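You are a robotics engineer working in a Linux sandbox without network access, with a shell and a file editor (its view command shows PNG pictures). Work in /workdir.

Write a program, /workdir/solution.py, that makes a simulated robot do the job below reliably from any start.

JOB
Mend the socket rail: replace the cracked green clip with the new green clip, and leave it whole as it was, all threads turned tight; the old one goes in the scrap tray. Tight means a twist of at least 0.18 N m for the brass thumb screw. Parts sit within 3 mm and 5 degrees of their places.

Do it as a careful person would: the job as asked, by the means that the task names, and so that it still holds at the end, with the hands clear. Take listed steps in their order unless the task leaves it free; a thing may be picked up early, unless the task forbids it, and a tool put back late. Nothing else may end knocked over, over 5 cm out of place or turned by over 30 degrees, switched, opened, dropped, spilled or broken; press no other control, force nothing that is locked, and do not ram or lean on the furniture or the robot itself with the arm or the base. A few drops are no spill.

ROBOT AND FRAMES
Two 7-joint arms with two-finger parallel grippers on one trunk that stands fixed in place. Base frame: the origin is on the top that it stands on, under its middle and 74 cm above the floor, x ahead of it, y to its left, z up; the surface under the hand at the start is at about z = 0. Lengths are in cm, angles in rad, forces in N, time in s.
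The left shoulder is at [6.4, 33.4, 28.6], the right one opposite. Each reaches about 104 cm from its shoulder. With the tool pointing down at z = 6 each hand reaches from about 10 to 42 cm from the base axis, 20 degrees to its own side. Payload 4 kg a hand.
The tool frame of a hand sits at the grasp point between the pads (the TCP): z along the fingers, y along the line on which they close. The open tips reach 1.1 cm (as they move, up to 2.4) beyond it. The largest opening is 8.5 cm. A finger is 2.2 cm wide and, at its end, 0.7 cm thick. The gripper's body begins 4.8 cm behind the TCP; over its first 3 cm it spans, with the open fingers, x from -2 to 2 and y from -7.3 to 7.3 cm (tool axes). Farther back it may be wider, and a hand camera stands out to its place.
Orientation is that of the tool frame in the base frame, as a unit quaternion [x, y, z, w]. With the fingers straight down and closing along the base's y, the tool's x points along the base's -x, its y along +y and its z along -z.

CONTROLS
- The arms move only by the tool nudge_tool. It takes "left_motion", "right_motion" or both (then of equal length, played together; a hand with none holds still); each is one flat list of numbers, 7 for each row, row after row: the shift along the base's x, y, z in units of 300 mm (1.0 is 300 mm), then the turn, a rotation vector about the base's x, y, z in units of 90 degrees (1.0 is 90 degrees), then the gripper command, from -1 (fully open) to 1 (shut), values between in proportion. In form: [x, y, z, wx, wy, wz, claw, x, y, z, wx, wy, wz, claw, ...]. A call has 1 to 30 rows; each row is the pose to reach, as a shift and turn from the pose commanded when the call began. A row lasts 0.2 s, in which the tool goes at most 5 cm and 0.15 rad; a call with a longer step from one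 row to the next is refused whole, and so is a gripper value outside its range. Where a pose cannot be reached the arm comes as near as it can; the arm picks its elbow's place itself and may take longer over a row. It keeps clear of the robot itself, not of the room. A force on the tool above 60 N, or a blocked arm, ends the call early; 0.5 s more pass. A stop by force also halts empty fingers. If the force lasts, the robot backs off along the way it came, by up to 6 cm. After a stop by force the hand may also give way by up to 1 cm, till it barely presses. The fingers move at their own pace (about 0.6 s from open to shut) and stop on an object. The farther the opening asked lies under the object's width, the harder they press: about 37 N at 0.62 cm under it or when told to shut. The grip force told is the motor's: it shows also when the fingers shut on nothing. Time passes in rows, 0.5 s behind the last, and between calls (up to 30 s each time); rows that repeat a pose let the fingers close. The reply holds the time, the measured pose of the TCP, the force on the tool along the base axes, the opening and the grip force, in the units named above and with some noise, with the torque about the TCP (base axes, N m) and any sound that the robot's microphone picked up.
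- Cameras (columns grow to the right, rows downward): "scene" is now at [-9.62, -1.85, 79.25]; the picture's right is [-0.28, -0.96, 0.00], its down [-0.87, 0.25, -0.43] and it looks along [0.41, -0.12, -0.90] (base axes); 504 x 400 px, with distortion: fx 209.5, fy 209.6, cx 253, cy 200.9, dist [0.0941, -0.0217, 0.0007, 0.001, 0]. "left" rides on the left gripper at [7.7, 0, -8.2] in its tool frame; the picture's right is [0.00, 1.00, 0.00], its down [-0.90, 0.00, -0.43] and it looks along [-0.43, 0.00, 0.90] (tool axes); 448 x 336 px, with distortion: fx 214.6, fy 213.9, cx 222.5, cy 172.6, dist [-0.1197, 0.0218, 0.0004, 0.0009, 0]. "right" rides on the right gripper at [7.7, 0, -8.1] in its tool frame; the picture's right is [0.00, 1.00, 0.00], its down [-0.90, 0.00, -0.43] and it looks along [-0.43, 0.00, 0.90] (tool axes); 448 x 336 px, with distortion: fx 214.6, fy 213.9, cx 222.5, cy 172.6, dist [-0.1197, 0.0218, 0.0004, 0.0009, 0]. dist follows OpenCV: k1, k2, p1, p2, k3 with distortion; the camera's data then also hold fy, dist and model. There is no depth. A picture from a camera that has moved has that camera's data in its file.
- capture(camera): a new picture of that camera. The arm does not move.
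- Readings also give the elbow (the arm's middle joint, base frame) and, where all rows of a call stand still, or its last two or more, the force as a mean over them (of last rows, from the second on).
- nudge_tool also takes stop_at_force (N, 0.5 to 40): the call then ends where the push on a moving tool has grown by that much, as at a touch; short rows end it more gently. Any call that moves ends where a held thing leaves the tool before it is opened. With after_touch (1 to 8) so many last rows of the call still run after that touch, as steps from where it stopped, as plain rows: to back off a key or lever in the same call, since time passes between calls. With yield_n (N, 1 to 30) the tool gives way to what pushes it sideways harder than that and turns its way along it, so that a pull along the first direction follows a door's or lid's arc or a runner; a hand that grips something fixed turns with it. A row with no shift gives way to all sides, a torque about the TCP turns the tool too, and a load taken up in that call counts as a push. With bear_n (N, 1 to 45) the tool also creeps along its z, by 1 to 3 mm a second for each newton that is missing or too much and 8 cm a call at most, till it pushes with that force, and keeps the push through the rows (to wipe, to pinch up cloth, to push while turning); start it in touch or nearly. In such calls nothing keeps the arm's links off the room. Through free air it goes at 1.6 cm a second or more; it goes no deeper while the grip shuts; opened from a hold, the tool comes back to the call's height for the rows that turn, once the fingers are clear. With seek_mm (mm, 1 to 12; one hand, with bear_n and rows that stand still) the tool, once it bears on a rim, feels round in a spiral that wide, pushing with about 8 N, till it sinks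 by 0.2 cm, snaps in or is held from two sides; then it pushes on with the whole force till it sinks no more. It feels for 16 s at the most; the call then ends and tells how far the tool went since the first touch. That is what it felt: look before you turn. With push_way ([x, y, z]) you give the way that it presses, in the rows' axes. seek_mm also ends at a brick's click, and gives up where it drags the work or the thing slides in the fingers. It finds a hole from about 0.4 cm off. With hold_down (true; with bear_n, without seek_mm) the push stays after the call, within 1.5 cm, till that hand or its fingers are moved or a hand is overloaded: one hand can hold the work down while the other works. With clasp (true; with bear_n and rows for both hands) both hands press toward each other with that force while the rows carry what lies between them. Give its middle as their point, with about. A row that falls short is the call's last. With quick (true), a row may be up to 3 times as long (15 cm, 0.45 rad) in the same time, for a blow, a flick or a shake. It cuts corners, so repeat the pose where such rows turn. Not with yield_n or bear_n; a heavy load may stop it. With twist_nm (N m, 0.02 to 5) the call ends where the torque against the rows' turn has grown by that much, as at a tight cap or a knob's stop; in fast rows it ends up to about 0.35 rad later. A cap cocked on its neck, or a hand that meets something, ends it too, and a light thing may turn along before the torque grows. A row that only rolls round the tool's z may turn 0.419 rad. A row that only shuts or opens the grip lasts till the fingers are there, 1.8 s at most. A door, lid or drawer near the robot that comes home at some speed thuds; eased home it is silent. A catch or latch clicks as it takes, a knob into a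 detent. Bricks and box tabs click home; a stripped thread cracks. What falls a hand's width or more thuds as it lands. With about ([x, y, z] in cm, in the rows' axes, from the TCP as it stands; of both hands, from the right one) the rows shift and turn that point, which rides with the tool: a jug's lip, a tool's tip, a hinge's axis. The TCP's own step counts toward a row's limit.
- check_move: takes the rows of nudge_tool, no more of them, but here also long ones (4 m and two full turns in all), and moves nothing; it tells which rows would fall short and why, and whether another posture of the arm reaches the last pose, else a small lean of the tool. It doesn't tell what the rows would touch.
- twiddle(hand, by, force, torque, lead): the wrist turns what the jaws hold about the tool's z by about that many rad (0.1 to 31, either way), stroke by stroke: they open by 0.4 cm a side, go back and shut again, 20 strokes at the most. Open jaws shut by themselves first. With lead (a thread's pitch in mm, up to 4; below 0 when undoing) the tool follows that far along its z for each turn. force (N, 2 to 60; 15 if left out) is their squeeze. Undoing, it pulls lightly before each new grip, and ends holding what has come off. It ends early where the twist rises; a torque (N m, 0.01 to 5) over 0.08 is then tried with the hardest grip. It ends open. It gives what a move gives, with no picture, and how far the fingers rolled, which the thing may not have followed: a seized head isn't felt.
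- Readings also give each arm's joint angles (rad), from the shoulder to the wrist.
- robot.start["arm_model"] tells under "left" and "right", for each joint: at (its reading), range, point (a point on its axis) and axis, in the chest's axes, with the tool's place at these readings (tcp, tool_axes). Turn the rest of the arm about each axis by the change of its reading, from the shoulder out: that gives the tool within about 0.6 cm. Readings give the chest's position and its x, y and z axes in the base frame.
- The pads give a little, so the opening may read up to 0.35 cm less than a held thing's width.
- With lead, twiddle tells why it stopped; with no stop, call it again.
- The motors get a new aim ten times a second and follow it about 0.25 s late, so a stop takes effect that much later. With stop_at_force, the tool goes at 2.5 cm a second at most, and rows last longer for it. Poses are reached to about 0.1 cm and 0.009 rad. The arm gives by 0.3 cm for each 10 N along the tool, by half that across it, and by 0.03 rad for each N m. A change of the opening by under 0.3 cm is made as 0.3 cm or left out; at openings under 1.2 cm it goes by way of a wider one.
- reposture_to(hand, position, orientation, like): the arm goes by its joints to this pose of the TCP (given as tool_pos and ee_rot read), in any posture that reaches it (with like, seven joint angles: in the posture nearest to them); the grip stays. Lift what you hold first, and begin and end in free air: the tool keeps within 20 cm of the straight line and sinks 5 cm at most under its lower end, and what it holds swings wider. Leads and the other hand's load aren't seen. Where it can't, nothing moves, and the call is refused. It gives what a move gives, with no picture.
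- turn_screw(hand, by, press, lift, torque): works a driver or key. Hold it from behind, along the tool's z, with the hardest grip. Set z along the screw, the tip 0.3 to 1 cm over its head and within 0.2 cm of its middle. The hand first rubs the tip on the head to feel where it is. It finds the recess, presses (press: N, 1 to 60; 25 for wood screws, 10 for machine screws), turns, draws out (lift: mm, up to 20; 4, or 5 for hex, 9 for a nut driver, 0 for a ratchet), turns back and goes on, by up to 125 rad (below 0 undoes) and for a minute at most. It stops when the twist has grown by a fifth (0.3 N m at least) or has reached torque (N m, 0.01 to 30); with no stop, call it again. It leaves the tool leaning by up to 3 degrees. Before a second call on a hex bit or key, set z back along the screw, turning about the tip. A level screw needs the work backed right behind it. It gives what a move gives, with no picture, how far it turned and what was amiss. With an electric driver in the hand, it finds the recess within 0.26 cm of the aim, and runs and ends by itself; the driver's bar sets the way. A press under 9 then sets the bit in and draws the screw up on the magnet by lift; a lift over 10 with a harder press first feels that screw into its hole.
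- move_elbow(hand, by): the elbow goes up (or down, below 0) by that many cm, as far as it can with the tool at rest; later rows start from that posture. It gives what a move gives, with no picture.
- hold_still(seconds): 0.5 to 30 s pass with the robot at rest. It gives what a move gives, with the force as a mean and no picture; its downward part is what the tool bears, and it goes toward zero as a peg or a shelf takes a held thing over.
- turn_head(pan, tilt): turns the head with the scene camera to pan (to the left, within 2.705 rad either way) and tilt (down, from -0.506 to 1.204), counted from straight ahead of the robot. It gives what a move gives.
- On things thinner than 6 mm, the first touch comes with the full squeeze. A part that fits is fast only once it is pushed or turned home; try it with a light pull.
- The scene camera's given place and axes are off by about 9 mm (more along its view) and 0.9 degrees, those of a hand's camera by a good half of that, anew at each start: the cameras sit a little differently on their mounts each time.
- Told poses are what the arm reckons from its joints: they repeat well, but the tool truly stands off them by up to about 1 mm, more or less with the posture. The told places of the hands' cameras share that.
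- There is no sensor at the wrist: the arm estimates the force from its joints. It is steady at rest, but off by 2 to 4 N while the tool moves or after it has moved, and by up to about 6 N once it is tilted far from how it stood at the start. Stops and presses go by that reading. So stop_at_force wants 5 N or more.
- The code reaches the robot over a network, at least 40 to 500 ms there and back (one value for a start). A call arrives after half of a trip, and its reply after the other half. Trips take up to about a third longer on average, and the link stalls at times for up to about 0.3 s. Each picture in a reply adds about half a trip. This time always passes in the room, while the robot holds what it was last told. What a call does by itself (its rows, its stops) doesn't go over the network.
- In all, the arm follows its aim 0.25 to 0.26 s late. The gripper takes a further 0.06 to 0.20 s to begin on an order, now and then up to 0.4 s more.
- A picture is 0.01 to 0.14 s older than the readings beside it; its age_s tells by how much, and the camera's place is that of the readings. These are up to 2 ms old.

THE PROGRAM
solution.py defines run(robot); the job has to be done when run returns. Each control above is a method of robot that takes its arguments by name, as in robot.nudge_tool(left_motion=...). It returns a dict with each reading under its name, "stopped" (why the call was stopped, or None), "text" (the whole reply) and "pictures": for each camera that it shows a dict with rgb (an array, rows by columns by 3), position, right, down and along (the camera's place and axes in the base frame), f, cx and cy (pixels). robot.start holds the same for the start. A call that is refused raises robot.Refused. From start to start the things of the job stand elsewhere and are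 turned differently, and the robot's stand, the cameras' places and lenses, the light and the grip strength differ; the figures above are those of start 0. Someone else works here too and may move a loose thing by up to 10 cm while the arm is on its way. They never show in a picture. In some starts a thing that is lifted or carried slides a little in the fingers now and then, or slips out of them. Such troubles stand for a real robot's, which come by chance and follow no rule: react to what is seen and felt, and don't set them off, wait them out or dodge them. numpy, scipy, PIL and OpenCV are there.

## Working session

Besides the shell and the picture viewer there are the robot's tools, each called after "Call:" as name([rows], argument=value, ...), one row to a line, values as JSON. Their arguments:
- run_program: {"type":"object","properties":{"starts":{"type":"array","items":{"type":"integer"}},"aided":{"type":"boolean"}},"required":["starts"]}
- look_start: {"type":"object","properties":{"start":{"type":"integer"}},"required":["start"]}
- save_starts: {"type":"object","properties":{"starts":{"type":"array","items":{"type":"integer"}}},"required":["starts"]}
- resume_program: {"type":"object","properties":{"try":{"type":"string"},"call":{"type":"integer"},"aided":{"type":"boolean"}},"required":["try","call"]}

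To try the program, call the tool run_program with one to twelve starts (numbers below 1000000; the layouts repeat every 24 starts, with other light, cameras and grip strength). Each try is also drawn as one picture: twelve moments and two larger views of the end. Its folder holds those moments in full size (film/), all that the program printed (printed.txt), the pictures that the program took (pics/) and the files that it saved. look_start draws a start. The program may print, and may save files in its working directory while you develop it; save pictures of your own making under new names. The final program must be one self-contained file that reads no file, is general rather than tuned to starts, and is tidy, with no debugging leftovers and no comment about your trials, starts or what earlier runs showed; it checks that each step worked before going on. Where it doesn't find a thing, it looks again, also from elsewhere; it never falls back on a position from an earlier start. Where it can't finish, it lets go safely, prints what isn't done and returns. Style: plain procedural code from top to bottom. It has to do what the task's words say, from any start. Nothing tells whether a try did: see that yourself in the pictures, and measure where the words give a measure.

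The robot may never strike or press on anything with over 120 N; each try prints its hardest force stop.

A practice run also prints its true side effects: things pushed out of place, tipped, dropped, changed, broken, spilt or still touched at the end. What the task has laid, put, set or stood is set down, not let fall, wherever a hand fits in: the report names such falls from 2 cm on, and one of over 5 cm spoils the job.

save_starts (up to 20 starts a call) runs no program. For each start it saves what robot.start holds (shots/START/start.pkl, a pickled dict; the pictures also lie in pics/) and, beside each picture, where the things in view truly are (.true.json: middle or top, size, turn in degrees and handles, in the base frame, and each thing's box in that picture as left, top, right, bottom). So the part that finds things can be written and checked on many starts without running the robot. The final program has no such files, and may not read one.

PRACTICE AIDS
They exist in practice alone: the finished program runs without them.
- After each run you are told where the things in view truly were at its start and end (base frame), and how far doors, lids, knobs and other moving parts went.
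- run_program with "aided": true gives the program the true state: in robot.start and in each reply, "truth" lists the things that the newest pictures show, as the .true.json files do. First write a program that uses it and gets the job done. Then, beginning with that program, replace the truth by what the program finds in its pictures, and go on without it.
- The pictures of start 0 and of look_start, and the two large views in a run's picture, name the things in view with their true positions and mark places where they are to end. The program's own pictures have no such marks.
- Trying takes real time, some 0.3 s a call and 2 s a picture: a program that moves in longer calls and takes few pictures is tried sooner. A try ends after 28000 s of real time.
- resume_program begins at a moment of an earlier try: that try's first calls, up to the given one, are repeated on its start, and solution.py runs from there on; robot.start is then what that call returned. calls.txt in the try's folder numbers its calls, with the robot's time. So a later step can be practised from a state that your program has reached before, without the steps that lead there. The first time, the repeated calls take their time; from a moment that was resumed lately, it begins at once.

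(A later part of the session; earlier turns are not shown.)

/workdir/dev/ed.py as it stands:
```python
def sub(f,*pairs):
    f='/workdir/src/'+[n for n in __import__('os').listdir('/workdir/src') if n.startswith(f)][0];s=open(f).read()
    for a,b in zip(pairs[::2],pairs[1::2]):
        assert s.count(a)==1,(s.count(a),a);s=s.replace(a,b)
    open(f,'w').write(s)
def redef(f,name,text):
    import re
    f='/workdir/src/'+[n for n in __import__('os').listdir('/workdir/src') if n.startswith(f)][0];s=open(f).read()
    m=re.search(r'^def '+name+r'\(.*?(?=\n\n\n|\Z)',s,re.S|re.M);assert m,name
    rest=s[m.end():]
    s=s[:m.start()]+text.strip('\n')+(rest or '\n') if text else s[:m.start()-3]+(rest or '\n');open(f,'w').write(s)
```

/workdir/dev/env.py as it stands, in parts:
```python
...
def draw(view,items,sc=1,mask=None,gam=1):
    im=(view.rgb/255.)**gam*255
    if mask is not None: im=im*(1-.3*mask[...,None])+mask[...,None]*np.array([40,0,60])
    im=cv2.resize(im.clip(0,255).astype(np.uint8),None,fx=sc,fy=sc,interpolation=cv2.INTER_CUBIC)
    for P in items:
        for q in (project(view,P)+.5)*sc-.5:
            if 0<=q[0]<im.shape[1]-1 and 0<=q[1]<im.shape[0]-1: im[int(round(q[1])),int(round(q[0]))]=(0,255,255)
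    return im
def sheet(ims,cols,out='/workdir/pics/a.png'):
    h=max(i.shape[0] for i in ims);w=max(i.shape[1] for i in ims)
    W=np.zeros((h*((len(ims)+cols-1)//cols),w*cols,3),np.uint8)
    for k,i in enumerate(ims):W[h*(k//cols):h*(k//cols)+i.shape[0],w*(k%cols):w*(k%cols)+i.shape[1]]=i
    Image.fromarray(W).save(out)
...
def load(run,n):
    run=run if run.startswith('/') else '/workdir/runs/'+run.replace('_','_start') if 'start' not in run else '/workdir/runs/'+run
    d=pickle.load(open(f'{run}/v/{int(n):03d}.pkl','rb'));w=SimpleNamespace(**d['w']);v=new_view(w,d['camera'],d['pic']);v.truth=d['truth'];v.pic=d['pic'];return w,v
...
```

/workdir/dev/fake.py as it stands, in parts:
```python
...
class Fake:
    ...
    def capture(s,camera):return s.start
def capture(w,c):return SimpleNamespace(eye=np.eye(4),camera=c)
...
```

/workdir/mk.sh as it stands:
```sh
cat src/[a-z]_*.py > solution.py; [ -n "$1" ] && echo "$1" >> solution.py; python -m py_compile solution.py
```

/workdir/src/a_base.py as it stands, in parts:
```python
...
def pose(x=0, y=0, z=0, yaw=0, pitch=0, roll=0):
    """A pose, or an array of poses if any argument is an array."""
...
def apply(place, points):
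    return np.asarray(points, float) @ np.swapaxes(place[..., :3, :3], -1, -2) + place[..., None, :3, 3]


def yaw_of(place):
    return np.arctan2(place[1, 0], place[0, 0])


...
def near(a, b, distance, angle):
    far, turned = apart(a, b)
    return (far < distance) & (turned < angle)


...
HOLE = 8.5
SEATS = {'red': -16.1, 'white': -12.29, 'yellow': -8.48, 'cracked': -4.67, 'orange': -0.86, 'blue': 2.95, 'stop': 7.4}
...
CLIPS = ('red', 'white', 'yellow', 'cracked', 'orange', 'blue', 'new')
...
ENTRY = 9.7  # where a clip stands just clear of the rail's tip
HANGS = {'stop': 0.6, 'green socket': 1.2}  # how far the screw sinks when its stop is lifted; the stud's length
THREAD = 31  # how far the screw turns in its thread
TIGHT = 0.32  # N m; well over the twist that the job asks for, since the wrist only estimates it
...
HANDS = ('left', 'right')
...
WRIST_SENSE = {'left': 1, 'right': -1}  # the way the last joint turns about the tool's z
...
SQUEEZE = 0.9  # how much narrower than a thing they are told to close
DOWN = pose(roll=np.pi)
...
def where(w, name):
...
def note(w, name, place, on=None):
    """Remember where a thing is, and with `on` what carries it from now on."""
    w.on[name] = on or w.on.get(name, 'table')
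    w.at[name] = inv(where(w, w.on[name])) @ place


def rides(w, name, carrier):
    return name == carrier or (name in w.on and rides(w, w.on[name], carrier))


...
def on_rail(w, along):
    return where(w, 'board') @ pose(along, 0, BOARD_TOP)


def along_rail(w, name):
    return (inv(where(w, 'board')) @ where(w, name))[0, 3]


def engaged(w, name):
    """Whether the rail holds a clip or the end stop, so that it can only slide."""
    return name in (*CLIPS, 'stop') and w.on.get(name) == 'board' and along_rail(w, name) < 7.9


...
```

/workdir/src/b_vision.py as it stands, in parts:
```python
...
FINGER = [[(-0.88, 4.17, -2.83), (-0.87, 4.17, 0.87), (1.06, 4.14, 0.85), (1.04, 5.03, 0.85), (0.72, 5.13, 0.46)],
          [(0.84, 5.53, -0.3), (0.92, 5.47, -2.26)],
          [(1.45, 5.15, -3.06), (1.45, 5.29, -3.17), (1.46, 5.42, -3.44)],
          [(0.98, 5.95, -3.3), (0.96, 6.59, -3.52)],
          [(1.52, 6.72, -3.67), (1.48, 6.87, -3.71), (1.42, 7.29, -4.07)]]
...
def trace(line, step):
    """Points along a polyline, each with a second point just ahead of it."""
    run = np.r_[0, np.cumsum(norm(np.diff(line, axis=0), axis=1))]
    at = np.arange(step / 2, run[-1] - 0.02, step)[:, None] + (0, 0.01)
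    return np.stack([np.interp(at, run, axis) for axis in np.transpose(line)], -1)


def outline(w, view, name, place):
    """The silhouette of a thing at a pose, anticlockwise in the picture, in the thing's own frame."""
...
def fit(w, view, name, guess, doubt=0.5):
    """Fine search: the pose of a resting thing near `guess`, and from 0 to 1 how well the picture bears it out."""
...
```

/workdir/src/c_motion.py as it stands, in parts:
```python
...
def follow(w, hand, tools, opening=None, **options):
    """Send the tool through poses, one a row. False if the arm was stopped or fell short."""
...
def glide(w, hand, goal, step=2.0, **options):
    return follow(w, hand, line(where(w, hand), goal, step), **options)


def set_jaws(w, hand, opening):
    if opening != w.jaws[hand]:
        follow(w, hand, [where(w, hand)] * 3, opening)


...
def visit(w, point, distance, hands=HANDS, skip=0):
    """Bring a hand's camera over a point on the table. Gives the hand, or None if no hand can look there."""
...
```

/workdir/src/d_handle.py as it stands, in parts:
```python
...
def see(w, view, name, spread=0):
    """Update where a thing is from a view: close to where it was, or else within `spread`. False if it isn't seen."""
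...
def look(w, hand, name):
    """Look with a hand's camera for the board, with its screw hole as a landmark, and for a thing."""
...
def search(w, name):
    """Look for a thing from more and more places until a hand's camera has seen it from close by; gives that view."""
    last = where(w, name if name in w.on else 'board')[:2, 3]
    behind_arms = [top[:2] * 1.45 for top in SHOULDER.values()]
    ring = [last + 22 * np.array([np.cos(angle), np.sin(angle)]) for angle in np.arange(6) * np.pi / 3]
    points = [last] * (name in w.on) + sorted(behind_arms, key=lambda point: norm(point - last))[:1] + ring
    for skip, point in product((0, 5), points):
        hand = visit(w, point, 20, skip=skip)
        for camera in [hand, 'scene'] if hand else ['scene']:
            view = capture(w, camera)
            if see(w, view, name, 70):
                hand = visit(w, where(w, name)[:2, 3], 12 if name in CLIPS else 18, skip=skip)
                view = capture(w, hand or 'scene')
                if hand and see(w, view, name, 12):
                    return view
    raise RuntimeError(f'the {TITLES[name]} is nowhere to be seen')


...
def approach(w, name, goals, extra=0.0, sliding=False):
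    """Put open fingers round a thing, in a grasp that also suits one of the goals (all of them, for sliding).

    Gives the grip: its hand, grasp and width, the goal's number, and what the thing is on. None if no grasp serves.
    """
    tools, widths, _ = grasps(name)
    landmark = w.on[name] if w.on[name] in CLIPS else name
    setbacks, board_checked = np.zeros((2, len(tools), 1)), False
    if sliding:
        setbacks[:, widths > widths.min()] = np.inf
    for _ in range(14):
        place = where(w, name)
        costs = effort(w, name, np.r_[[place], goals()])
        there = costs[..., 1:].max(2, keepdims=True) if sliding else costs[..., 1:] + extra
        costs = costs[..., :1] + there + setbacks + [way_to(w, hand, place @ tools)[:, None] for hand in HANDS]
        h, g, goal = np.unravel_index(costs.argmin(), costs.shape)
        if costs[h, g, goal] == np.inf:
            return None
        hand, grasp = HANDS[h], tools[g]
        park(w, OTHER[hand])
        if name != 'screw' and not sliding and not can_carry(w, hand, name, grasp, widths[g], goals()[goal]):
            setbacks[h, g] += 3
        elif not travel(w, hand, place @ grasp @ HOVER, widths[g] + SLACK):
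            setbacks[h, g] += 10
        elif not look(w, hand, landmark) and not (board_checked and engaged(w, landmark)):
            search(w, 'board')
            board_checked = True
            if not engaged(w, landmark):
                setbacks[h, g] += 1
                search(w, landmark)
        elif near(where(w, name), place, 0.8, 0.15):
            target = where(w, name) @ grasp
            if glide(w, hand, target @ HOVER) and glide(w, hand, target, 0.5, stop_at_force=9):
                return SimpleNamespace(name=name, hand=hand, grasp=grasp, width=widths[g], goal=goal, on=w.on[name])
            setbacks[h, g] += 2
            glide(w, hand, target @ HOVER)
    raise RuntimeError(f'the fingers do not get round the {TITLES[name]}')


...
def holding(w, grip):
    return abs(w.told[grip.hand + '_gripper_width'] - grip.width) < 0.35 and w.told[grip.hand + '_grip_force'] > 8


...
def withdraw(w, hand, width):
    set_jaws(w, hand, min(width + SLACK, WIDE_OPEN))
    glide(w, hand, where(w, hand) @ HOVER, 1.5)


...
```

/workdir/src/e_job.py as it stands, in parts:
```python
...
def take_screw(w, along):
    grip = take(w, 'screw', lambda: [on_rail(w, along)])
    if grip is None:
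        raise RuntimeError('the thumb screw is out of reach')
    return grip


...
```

```bash
cd /workdir; cat > dev/close.py <<'E'
exec(open('/workdir/dev/env.py').read())
for run in sorted(glob.glob('/workdir/runs/019_*')):
    prev=None
    for f in sorted(glob.glob(run+'/v/*.pkl')):
        w,v=load(run,f[-7:-4]);t=v.truth.get('brass thumb screw')
        if v.camera in HANDS and t and 'screw' in w.on:
            T=where(w,v.camera)
            if norm(T[:2,3]-t['centre'][:2])<.6 and T[2,3]<14:
                P=pose(*T[:2,3],t['centre'][2]-2.2);note(w,'screw',P);Q,s=fit(w,v,'screw',P)
                e=T[:2,:2].T@(Q[:2,3]-t['centre'][:2])
                if T[2,3]>9: prev=e
                elif prev is not None: print(run[14:],f[-7:-4],'hover err',prev.round(2),'close err',e.round(2),'seen in hand',(inv(T)@Q)[:2,3].round(2),round(s,2));prev=None
E
python dev/close.py
```

```text
019_start10 011 hover err [0.03 0.01] close err [-0.03  0.05] seen in hand [-0.03  0.05] 1.0
019_start10 067 hover err [ 0.21 -0.1 ] close err [ 0.1  -0.12] seen in hand [-0.07 -0.07] 0.98
019_start11 012 hover err [ 0.11 -0.01] close err [0.13 0.01] seen in hand [0.06 0.02] 0.95
019_start11 065 hover err [0.06 0.04] close err [0.08 0.01] seen in hand [-0.05  0.03] 0.98
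019_start11 068 hover err [0.1  0.06] close err [0.15 0.04] seen in hand [0.04 0.03] 1.0
019_start14 011 hover err [ 0.03 -0.05] close err [-0.02 -0.09] seen in hand [-0.05 -0.15] 0.98
019_start14 064 hover err [0.01 0.04] close err [0.13 0.1 ] seen in hand [0.01 0.05] 0.97
019_start14 068 hover err [0.   0.11] close err [0.07 0.15] seen in hand [0.06 0.14] 0.95
019_start14 071 hover err [0.01 0.13] close err [0.04 0.08] seen in hand [0.07 0.13] 0.95
019_start17 011 hover err [ 0.18 -0.05] close err [ 0.13 -0.06] seen in hand [-0.01 -0.02] 0.94
019_start18 011 hover err [-0.08  0.13] close err [-0.06  0.16] seen in hand [0.01 0.17] 0.98
019_start18 067 hover err [-0.1   0.13] close err [0.04 0.21] seen in hand [0.   0.15] 0.83
019_start18 072 hover err [-0.05  0.07] close err [-0.07  0.1 ] seen in hand [0.   0.09] 0.89
019_start18 075 hover err [-0.14  0.03] close err [-0.08  0.12] seen in hand [0.12 0.07] 0.97
019_start19 011 hover err [ 0.03 -0.12] close err [ 0.08 -0.12] seen in hand [ 0.04 -0.15] 0.95
019_start21 011 hover err [ 0.09 -0.07] close err [0.07 0.01] seen in hand [0.05 0.03] 1.0
019_start21 064 hover err [ 0.1  -0.01] close err [0.12 0.07] seen in hand [0.04 0.02] 0.95
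019_start21 067 hover err [0.14 0.03] close err [ 0.04 -0.01] seen in hand [ 0.04 -0.03] 1.0
019_start21 072 hover err [ 0.1  -0.05] close err [ 0.13 -0.03] seen in hand [-0.05 -0.03] 0.95
019_start23 011 hover err [0.1  0.01] close err [0.07 0.03] seen in hand [0.02 0.02] 0.95
019_start23 065 hover err [ 0.16 -0.01] close err [0.13 0.03] seen in hand [-0.02  0.02] 0.97
019_start23 072 hover err [ 0.06 -0.05] close err [ 0.16 -0.06] seen in hand [-0.04 -0.08] 0.94
019_start23 079 hover err [ 0.11 -0.11] close err [ 0.12 -0.12] seen in hand [-0.05 -0.06] 0.94
019_start4 011 hover err [ 0.03 -0.16] close err [ 0.02 -0.2 ] seen in hand [-0.02 -0.16] 0.95
019_start4 068 hover err [ 0.09 -0.09] close err [ 0.11 -0.15] seen in hand [-0.05 -0.15] 0.98
019_start4 072 hover err [ 0.1  -0.15] close err [ 0.08 -0.15] seen in hand [-0.02 -0.19] 0.94
019_start4 075 hover err [ 0.08 -0.14] close err [ 0.11 -0.1 ] seen in hand [-0.02 -0.2 ] 0.94
019_start5 011 hover err [-0.06 -0.07] close err [-0.09 -0.13] seen in hand [-0.06 -0.09] 0.97
019_start5 063 hover err [-0.08 -0.15] close err [-0.07 -0.12] seen in hand [ 0.04 -0.08] 1.0
019_start5 067 hover err [-0.04 -0.11] close err [-0.04 -0.12] seen in hand [ 0.03 -0.11] 0.95
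019_start5 072 hover err [-0.03 -0.17] close err [-0.04 -0.15] seen in hand [ 0.07 -0.06] 1.0
019_start6 011 hover err [ 0.08 -0.01] close err [ 0.17 -0.05] seen in hand [ 0.11 -0.04] 0.95
019_start7 011 hover err [ 0.02 -0.14] close err [ 0.03 -0.17] seen in hand [ 0.03 -0.16] 0.91
019_start7 065 hover err [ 0.   -0.04] close err [-0.08 -0.04] seen in hand [ 0.   -0.06] 1.0
019_start7 068 hover err [ 0.04 -0.21] close err [ 0.08 -0.21] seen in hand [ 0.12 -0.15] 0.98
019_start7 073 hover err [-0.03 -0.12] close err [-0.03 -0.06] seen in hand [-0.04 -0.14] 0.9
```

```bash
cd /workdir; grep calibrate runs/019_start{4,7,18,11}/log.txt; python - <<'E'
exec(open('/workdir/dev/env.py').read())
ims=[]
w,v=load('019_4',68);T=where(w,v.camera);P=pose(*T[:2,3],2.2)
print(v.camera,v.focal,v.centre,v.dist)
ims.append(draw(v,[apply(P,outline(w,v,'screw',P)[:,0])],2))
for n in range(1,12):
    w2,v2=load('019_4',n)
    if v2.camera==v.camera and w2.told[v.camera+'_gripper_width']>8.4: keep=w2,v2
w2,v2=keep
lines = [np.array(line)[::-side] * (1, side, 1) for line in FINGER for side in (1, -1)]
ims.append(draw(v2,[apply(where(w2,v.camera),np.vstack([trace(l,.04)[:,0] for l in lines]))],2))
sheet(ims,2)
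E
```

```text
runs/019_start4/log.txt:  11.3 calibrate left True [0.55, 0.08, 0.06] [-0.27, 0.29, -0.2]
runs/019_start4/log.txt:  24.3 calibrate right True [-0.17, 0.02, -0.06] [-0.17, 0.33, -0.16]
runs/019_start7/log.txt:  13.4 calibrate left True [-0.14, 0.22, 1.17] [-0.34, -0.05, -0.12]
runs/019_start7/log.txt:  26.9 calibrate right True [0.68, -0.38, -0.66] [-0.4, 0.33, -0.17]
runs/019_start18/log.txt:  11.9 calibrate right True [-0.08, 0.41, -0.91] [-0.13, -0.03, -0.25]
runs/019_start18/log.txt:  37.5 calibrate left True [0.15, -0.21, -0.32] [0.01, 0.14, 0.05]
runs/019_start11/log.txt:  11.8 calibrate left True [0.08, -0.36, 0.05] [-0.14, 0.53, -0.19]
runs/019_start11/log.txt:  21.4 calibrate right False [0.0, 0.0, 0.0] [0.0, 0.0, 0.0]
runs/019_start11/log.txt:  24.3 calibrate right True [-0.01, 0.36, -0.13] [-0.26, -0.2, 0.4]
left [214.6 213.9] [222.5 172.6] [-0.1197  0.0218  0.0004  0.0009  0.    ]
```

View /workdir/pics/a.png

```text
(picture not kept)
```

```bash
cd /workdir; python - <<'E'
exec(open('dev/ed.py').read())
redef('e','twiddle','''
def twiddle(w, hand, by, **limit):
    """Turn the screw between the fingers by an angle, or until a stop. Gives how far it went, and what stopped it."""
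    way, turned = float(np.sign(by)), 0
    for _ in range(8):
        w.told = w.robot.twiddle(hand=hand, by=way * min(abs(by) - turned, 31), lead=way, force=25, **limit)
        turned += abs(w.told['fingers rolled'])
        if w.told['stopped'] or turned > abs(by) - 0.5:
            break
    w.jaws[hand] = w.told[hand + '_gripper_width'] - SQUEEZE * (w.told[hand + '_grip_force'] > 5)
    if w.jaws[hand] < 0:
        w.jaws[hand] = 0
        raise RuntimeError('the thumb screw has got out of the fingers')
    return turned, w.told['stopped'] or ''
''')
redef('e','unscrew','''
def unscrew(w, grip):
    """Turn the screw out of its thread. It is free, and stays held, once a light pull leaves the board behind."""
    hand = grip.hand
    for by in (THREAD + 2, 8, 8, 8):
        if 'come off' in twiddle(w, hand, -2)[1] or 'come off' in twiddle(w, hand, -by, torque=TIGHT / 2)[1]:
            return
        start = where(w, hand)
        set_jaws(w, hand, grip.width - SQUEEZE)
        glide(w, hand, pose(z=0.55) @ start, 0.1)
        if holding(w, grip) and w.told[hand + '_ft_force'][2] > -4.7:
            return
        glide(w, hand, start, 0.1)
    raise RuntimeError('the thumb screw does not come out')
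''')
redef('e','screw_in','''
def screw_in(w, hand):
    """Start the screw and turn it in. True if it ran the length of its thread and then stands firm against a twist."""
    follow(w, hand, where(w, hand) @ pose(z=0.15, yaw=np.linspace(0.1, 1, 10)))
    total = 0
    for _ in range(4):
        turned, reason = twiddle(w, hand, max(1.4 * THREAD - total, 1), torque=TIGHT)
        total += turned
        if 'torque' not in reason:
            break
        if turned < 0.3:
            return total > 0.75 * THREAD
    return False
''')
redef('e','push_screw','''
def push_screw(w, hand, along):
    """Slide the end stop along the rail by the held screw, whose tip hangs just over the board, and lower the tip."""
    tool = where(w, hand)
    target = pose(*on_rail(w, along)[:2, 3], tool[2, 3], yaw_of(tool)) @ DOWN
    if not glide(w, hand, target, 0.4, stop_at_force=12):
        target = where(w, hand)
    glide(w, hand, pose(z=-0.4) @ target, 0.1)
''')
redef('e','leave_screw','''
def leave_screw(w, grip, depth=0.0):
    """Let go of the screw, which stands in the end stop, and unwind the wrist."""
    along = along_rail(w, grip.hand)
    note(w, 'stop', on_rail(w, along - HOLE + SEATS['stop']))
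    note(w, 'screw', on_rail(w, along) @ pose(z=-depth), 'stop')
    withdraw(w, grip.hand, grip.width)
    wound = WRIST_SENSE[grip.hand] * w.told[grip.hand + '_joint angles'][6]
    follow(w, grip.hand, where(w, grip.hand) @ pose(yaw=np.linspace(0, -wound, 25)))
''')
redef('e','undo_screw','''
def undo_screw(w):
    """Undo the screw and, without taking it out of the end stop, draw the stop off the rail by it."""
    for _ in range(3):
        grip = take_screw(w, HOLE + 3)
        unscrew(w, grip)
        if engaged(w, 'stop'):
            note(w, 'board', pose(*(where(w, 'screw') - where(w, 'hole'))[:2, 3]) @ where(w, 'board'))
        push_screw(w, grip.hand, HOLE + 3)
        leave_screw(w, grip)
        see(w, search(w, 'board'), 'stop', 6)
        if along_rail(w, 'stop') > ENTRY:
            return
    raise RuntimeError('the end stop does not come off the rail')
''')
redef('e','tighten_screw','''
def tighten_screw(w):
    """Push the end stop home by its screw, and turn the screw into its hole until it is tight."""
    for _ in range(3):
        grip = take_screw(w, HOLE)
        glide(w, grip.hand, pose(z=0.3) @ where(w, grip.hand))
        push_screw(w, grip.hand, HOLE)
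        if screw_in(w, grip.hand):
            leave_screw(w, grip, HANGS['stop'])
            return
        unscrew(w, grip)
        push_screw(w, grip.hand, HOLE + 5)
        leave_screw(w, grip)
    raise RuntimeError('the thumb screw does not take its thread')
''')
E
grep -n "tighten_screw/push_screw" runs/019_start{4,5,7,10,14,18,21,23}/log.txt | awk 'NR%1==0' | cut -c1-150 | awk -F: '{c[$1]++; if(c[$1]<=3) print}'
```

```text
runs/019_start4/log.txt:338: 663.9    #247 nudge l tighten_screw/push_screw [28.19, -28.59, 7.31] f [0.9, -0.7, -1.5] w 2.62 37.8 sw8 q7 -0.60  
runs/019_start4/log.txt:339: 667.6    #248 nudge l tighten_screw/push_screw [24.2, -24.97, 7.38] f [0.3, -2.0, 0.2] w 2.62 38.2 sw7 q7 -0.66  
runs/019_start4/log.txt:340: 669.5    #249 nudge l tighten_screw/push_screw [24.22, -24.88, 6.94] f [0.9, 0.9, -0.6] w 2.56 35.5 sw7 q7 -0.66  
runs/019_start5/log.txt:320: 641.5    #243 nudge r tighten_screw/push_screw [23.27, 11.59, 7.25] f [0.5, -2.5, -2.5] w 2.64 39.6 sw7 q7 0.42  
runs/019_start5/log.txt:321: 645.0    #244 nudge r tighten_screw/push_screw [24.27, 16.82, 7.34] f [0.6, -3.2, -0.5] w 2.64 39.8 sw7 q7 0.39  
runs/019_start5/log.txt:322: 646.8    #245 nudge r tighten_screw/push_screw [24.36, 16.8, 6.96] f [1.0, -3.3, -0.3] w 2.55 38.0 sw7 q7 0.39  
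runs/019_start7/log.txt:321: 726.3    #241 nudge r tighten_screw/push_screw [48.27, -28.03, 7.3] f [0.0, 1.3, -0.1] w 2.6 35.4 sw-4 q7 -0.39  
runs/019_start7/log.txt:322: 730.2    #242 nudge r tighten_screw/push_screw [43.08, -26.77, 7.37] f [0.7, -0.3, 0.1] w 2.6 35.8 sw-3 q7 -0.43  
runs/019_start7/log.txt:323: 732.3    #243 nudge r tighten_screw/push_screw [43.1, -26.76, 6.99] f [0.7, -1.4, -1.5] w 2.55 34.9 sw-3 q7 -0.44  
runs/019_start10/log.txt:335: 668.9    #255 nudge r tighten_screw/push_screw [42.76, -34.91, 7.26] f [-0.4, 0.4, -0.6] w 2.58 30.4 sw-4 q7 2.51  
runs/019_start10/log.txt:336: 672.6    #256 nudge r tighten_screw/push_screw [38.16, -32.25, 7.47] f [0.0, -0.9, 0.8] w 2.58 30.8 sw-3 q7 2.41  
runs/019_start10/log.txt:337: 674.7    #257 nudge r tighten_screw/push_screw [38.15, -32.22, 7.23] f [-2.1, -0.6, 11.3] w 2.58 30.7 sw-3 q7 2.40  
runs/019_start14/log.txt:317: 670.7    #242 nudge r tighten_screw/push_screw [20.47, 7.76, 7.36] f [0.2, 0.6, -0.2] w 2.6 37.0 sw10 q7 0.30  
runs/019_start14/log.txt:318: 674.2    #243 nudge r tighten_screw/push_screw [22.5, 12.42, 7.29] f [0.7, 1.0, 0.4] w 2.6 36.7 sw11 q7 0.28  
runs/019_start14/log.txt:319: 675.9    #244 nudge r tighten_screw/push_screw [22.6, 12.43, 7.03] f [1.1, 2.5, 0.7] w 2.56 36.3 sw11 q7 0.29  
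runs/019_start18/log.txt:347: 695.7    #259 nudge r tighten_screw/push_screw [19.07, 12.51, 7.34] f [0.6, 0.2, -1.3] w 2.56 33.0 sw-6 q7 -0.28  
runs/019_start18/log.txt:348: 699.4    #260 nudge r tighten_screw/push_screw [21.52, 17.11, 7.32] f [0.1, -1.0, -1.5] w 2.56 33.2 sw-7 q7 -0.24  
runs/019_start18/log.txt:349: 701.0    #261 nudge r tighten_screw/push_screw [21.48, 17.18, 6.95] f [-0.5, 1.4, -1.0] w 2.52 32.9 sw-6 q7 -0.25  
runs/019_start21/log.txt:325: 737.6    #250 nudge r tighten_screw/push_screw [36.23, -34.48, 7.31] f [-1.0, -1.4, -0.1] w 2.6 43.1 sw8 q7 -0.15  
runs/019_start21/log.txt:326: 741.2    #251 nudge r tighten_screw/push_screw [31.82, -31.8, 7.32] f [-0.2, -2.5, 0.1] w 2.6 43.5 sw7 q7 -0.23  
runs/019_start21/log.txt:327: 743.1    #252 nudge r tighten_screw/push_screw [31.78, -31.73, 7.05] f [-2.1, -1.9, 1.7] w 2.6 42.7 sw7 q7 -0.22  
runs/019_start23/log.txt:330: 666.7    #250 nudge r tighten_screw/push_screw [39.98, -35.43, 7.34] f [-0.1, 3.2, -1.4] w 2.57 40.5 sw2 q7 -0.70  !! ['
runs/019_start23/log.txt:331: 670.3    #251 nudge r tighten_screw/push_screw [36.78, -31.17, 7.34] f [-0.3, 0.4, -0.4] w 2.57 40.0 sw2 q7 -0.82  !! ['
runs/019_start23/log.txt:332: 672.1    #252 nudge r tighten_screw/push_screw [36.71, -31.26, 6.96] f [-2.7, 0.0, -0.1] w 2.57 40.3 sw2 q7 -0.81  !! ['
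```

```bash
cd /workdir; python - <<'E'
exec(open('dev/ed.py').read())
sub('d',"""    setbacks, board_checked = np.zeros((2, len(tools), 1)), False""","""    setbacks, only_hidden = np.zeros((2, len(tools), 1)), False""",
"""        elif not look(w, hand, landmark) and not (board_checked and engaged(w, landmark)):
            search(w, 'board')
            board_checked = True
            if not engaged(w, landmark):
                setbacks[h, g] += 1
                search(w, landmark)
""","""        elif not look(w, hand, landmark) and not only_hidden:
            setbacks[h, g] += 1
            search(w, 'board')
            if not engaged(w, landmark):
                search(w, landmark)
            only_hidden = near(where(w, name), place, 0.8, 0.15)
""",
"""        for camera in [hand, 'scene'] if hand else ['scene']:
            view = capture(w, camera)
            if see(w, view, name, 70):
                hand = visit(w, where(w, name)[:2, 3], 12 if name in CLIPS else 18, skip=skip)
                view = capture(w, hand or 'scene')
                if hand and see(w, view, name, 12):
                    return view
""","""        if not any(see(w, capture(w, camera), name, 70) for camera in (hand, 'scene') if camera):
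            continue
        hand = visit(w, where(w, name)[:2, 3], 12 if name in CLIPS else 18, skip=skip)
        if hand:
            view = capture(w, hand)
            if name != 'board' and rides(w, name, 'board'):
                see(w, view, 'board')
            if see(w, view, name, 12):
                return view
""")
E
bash mk.sh
```

```text
(no output)
```

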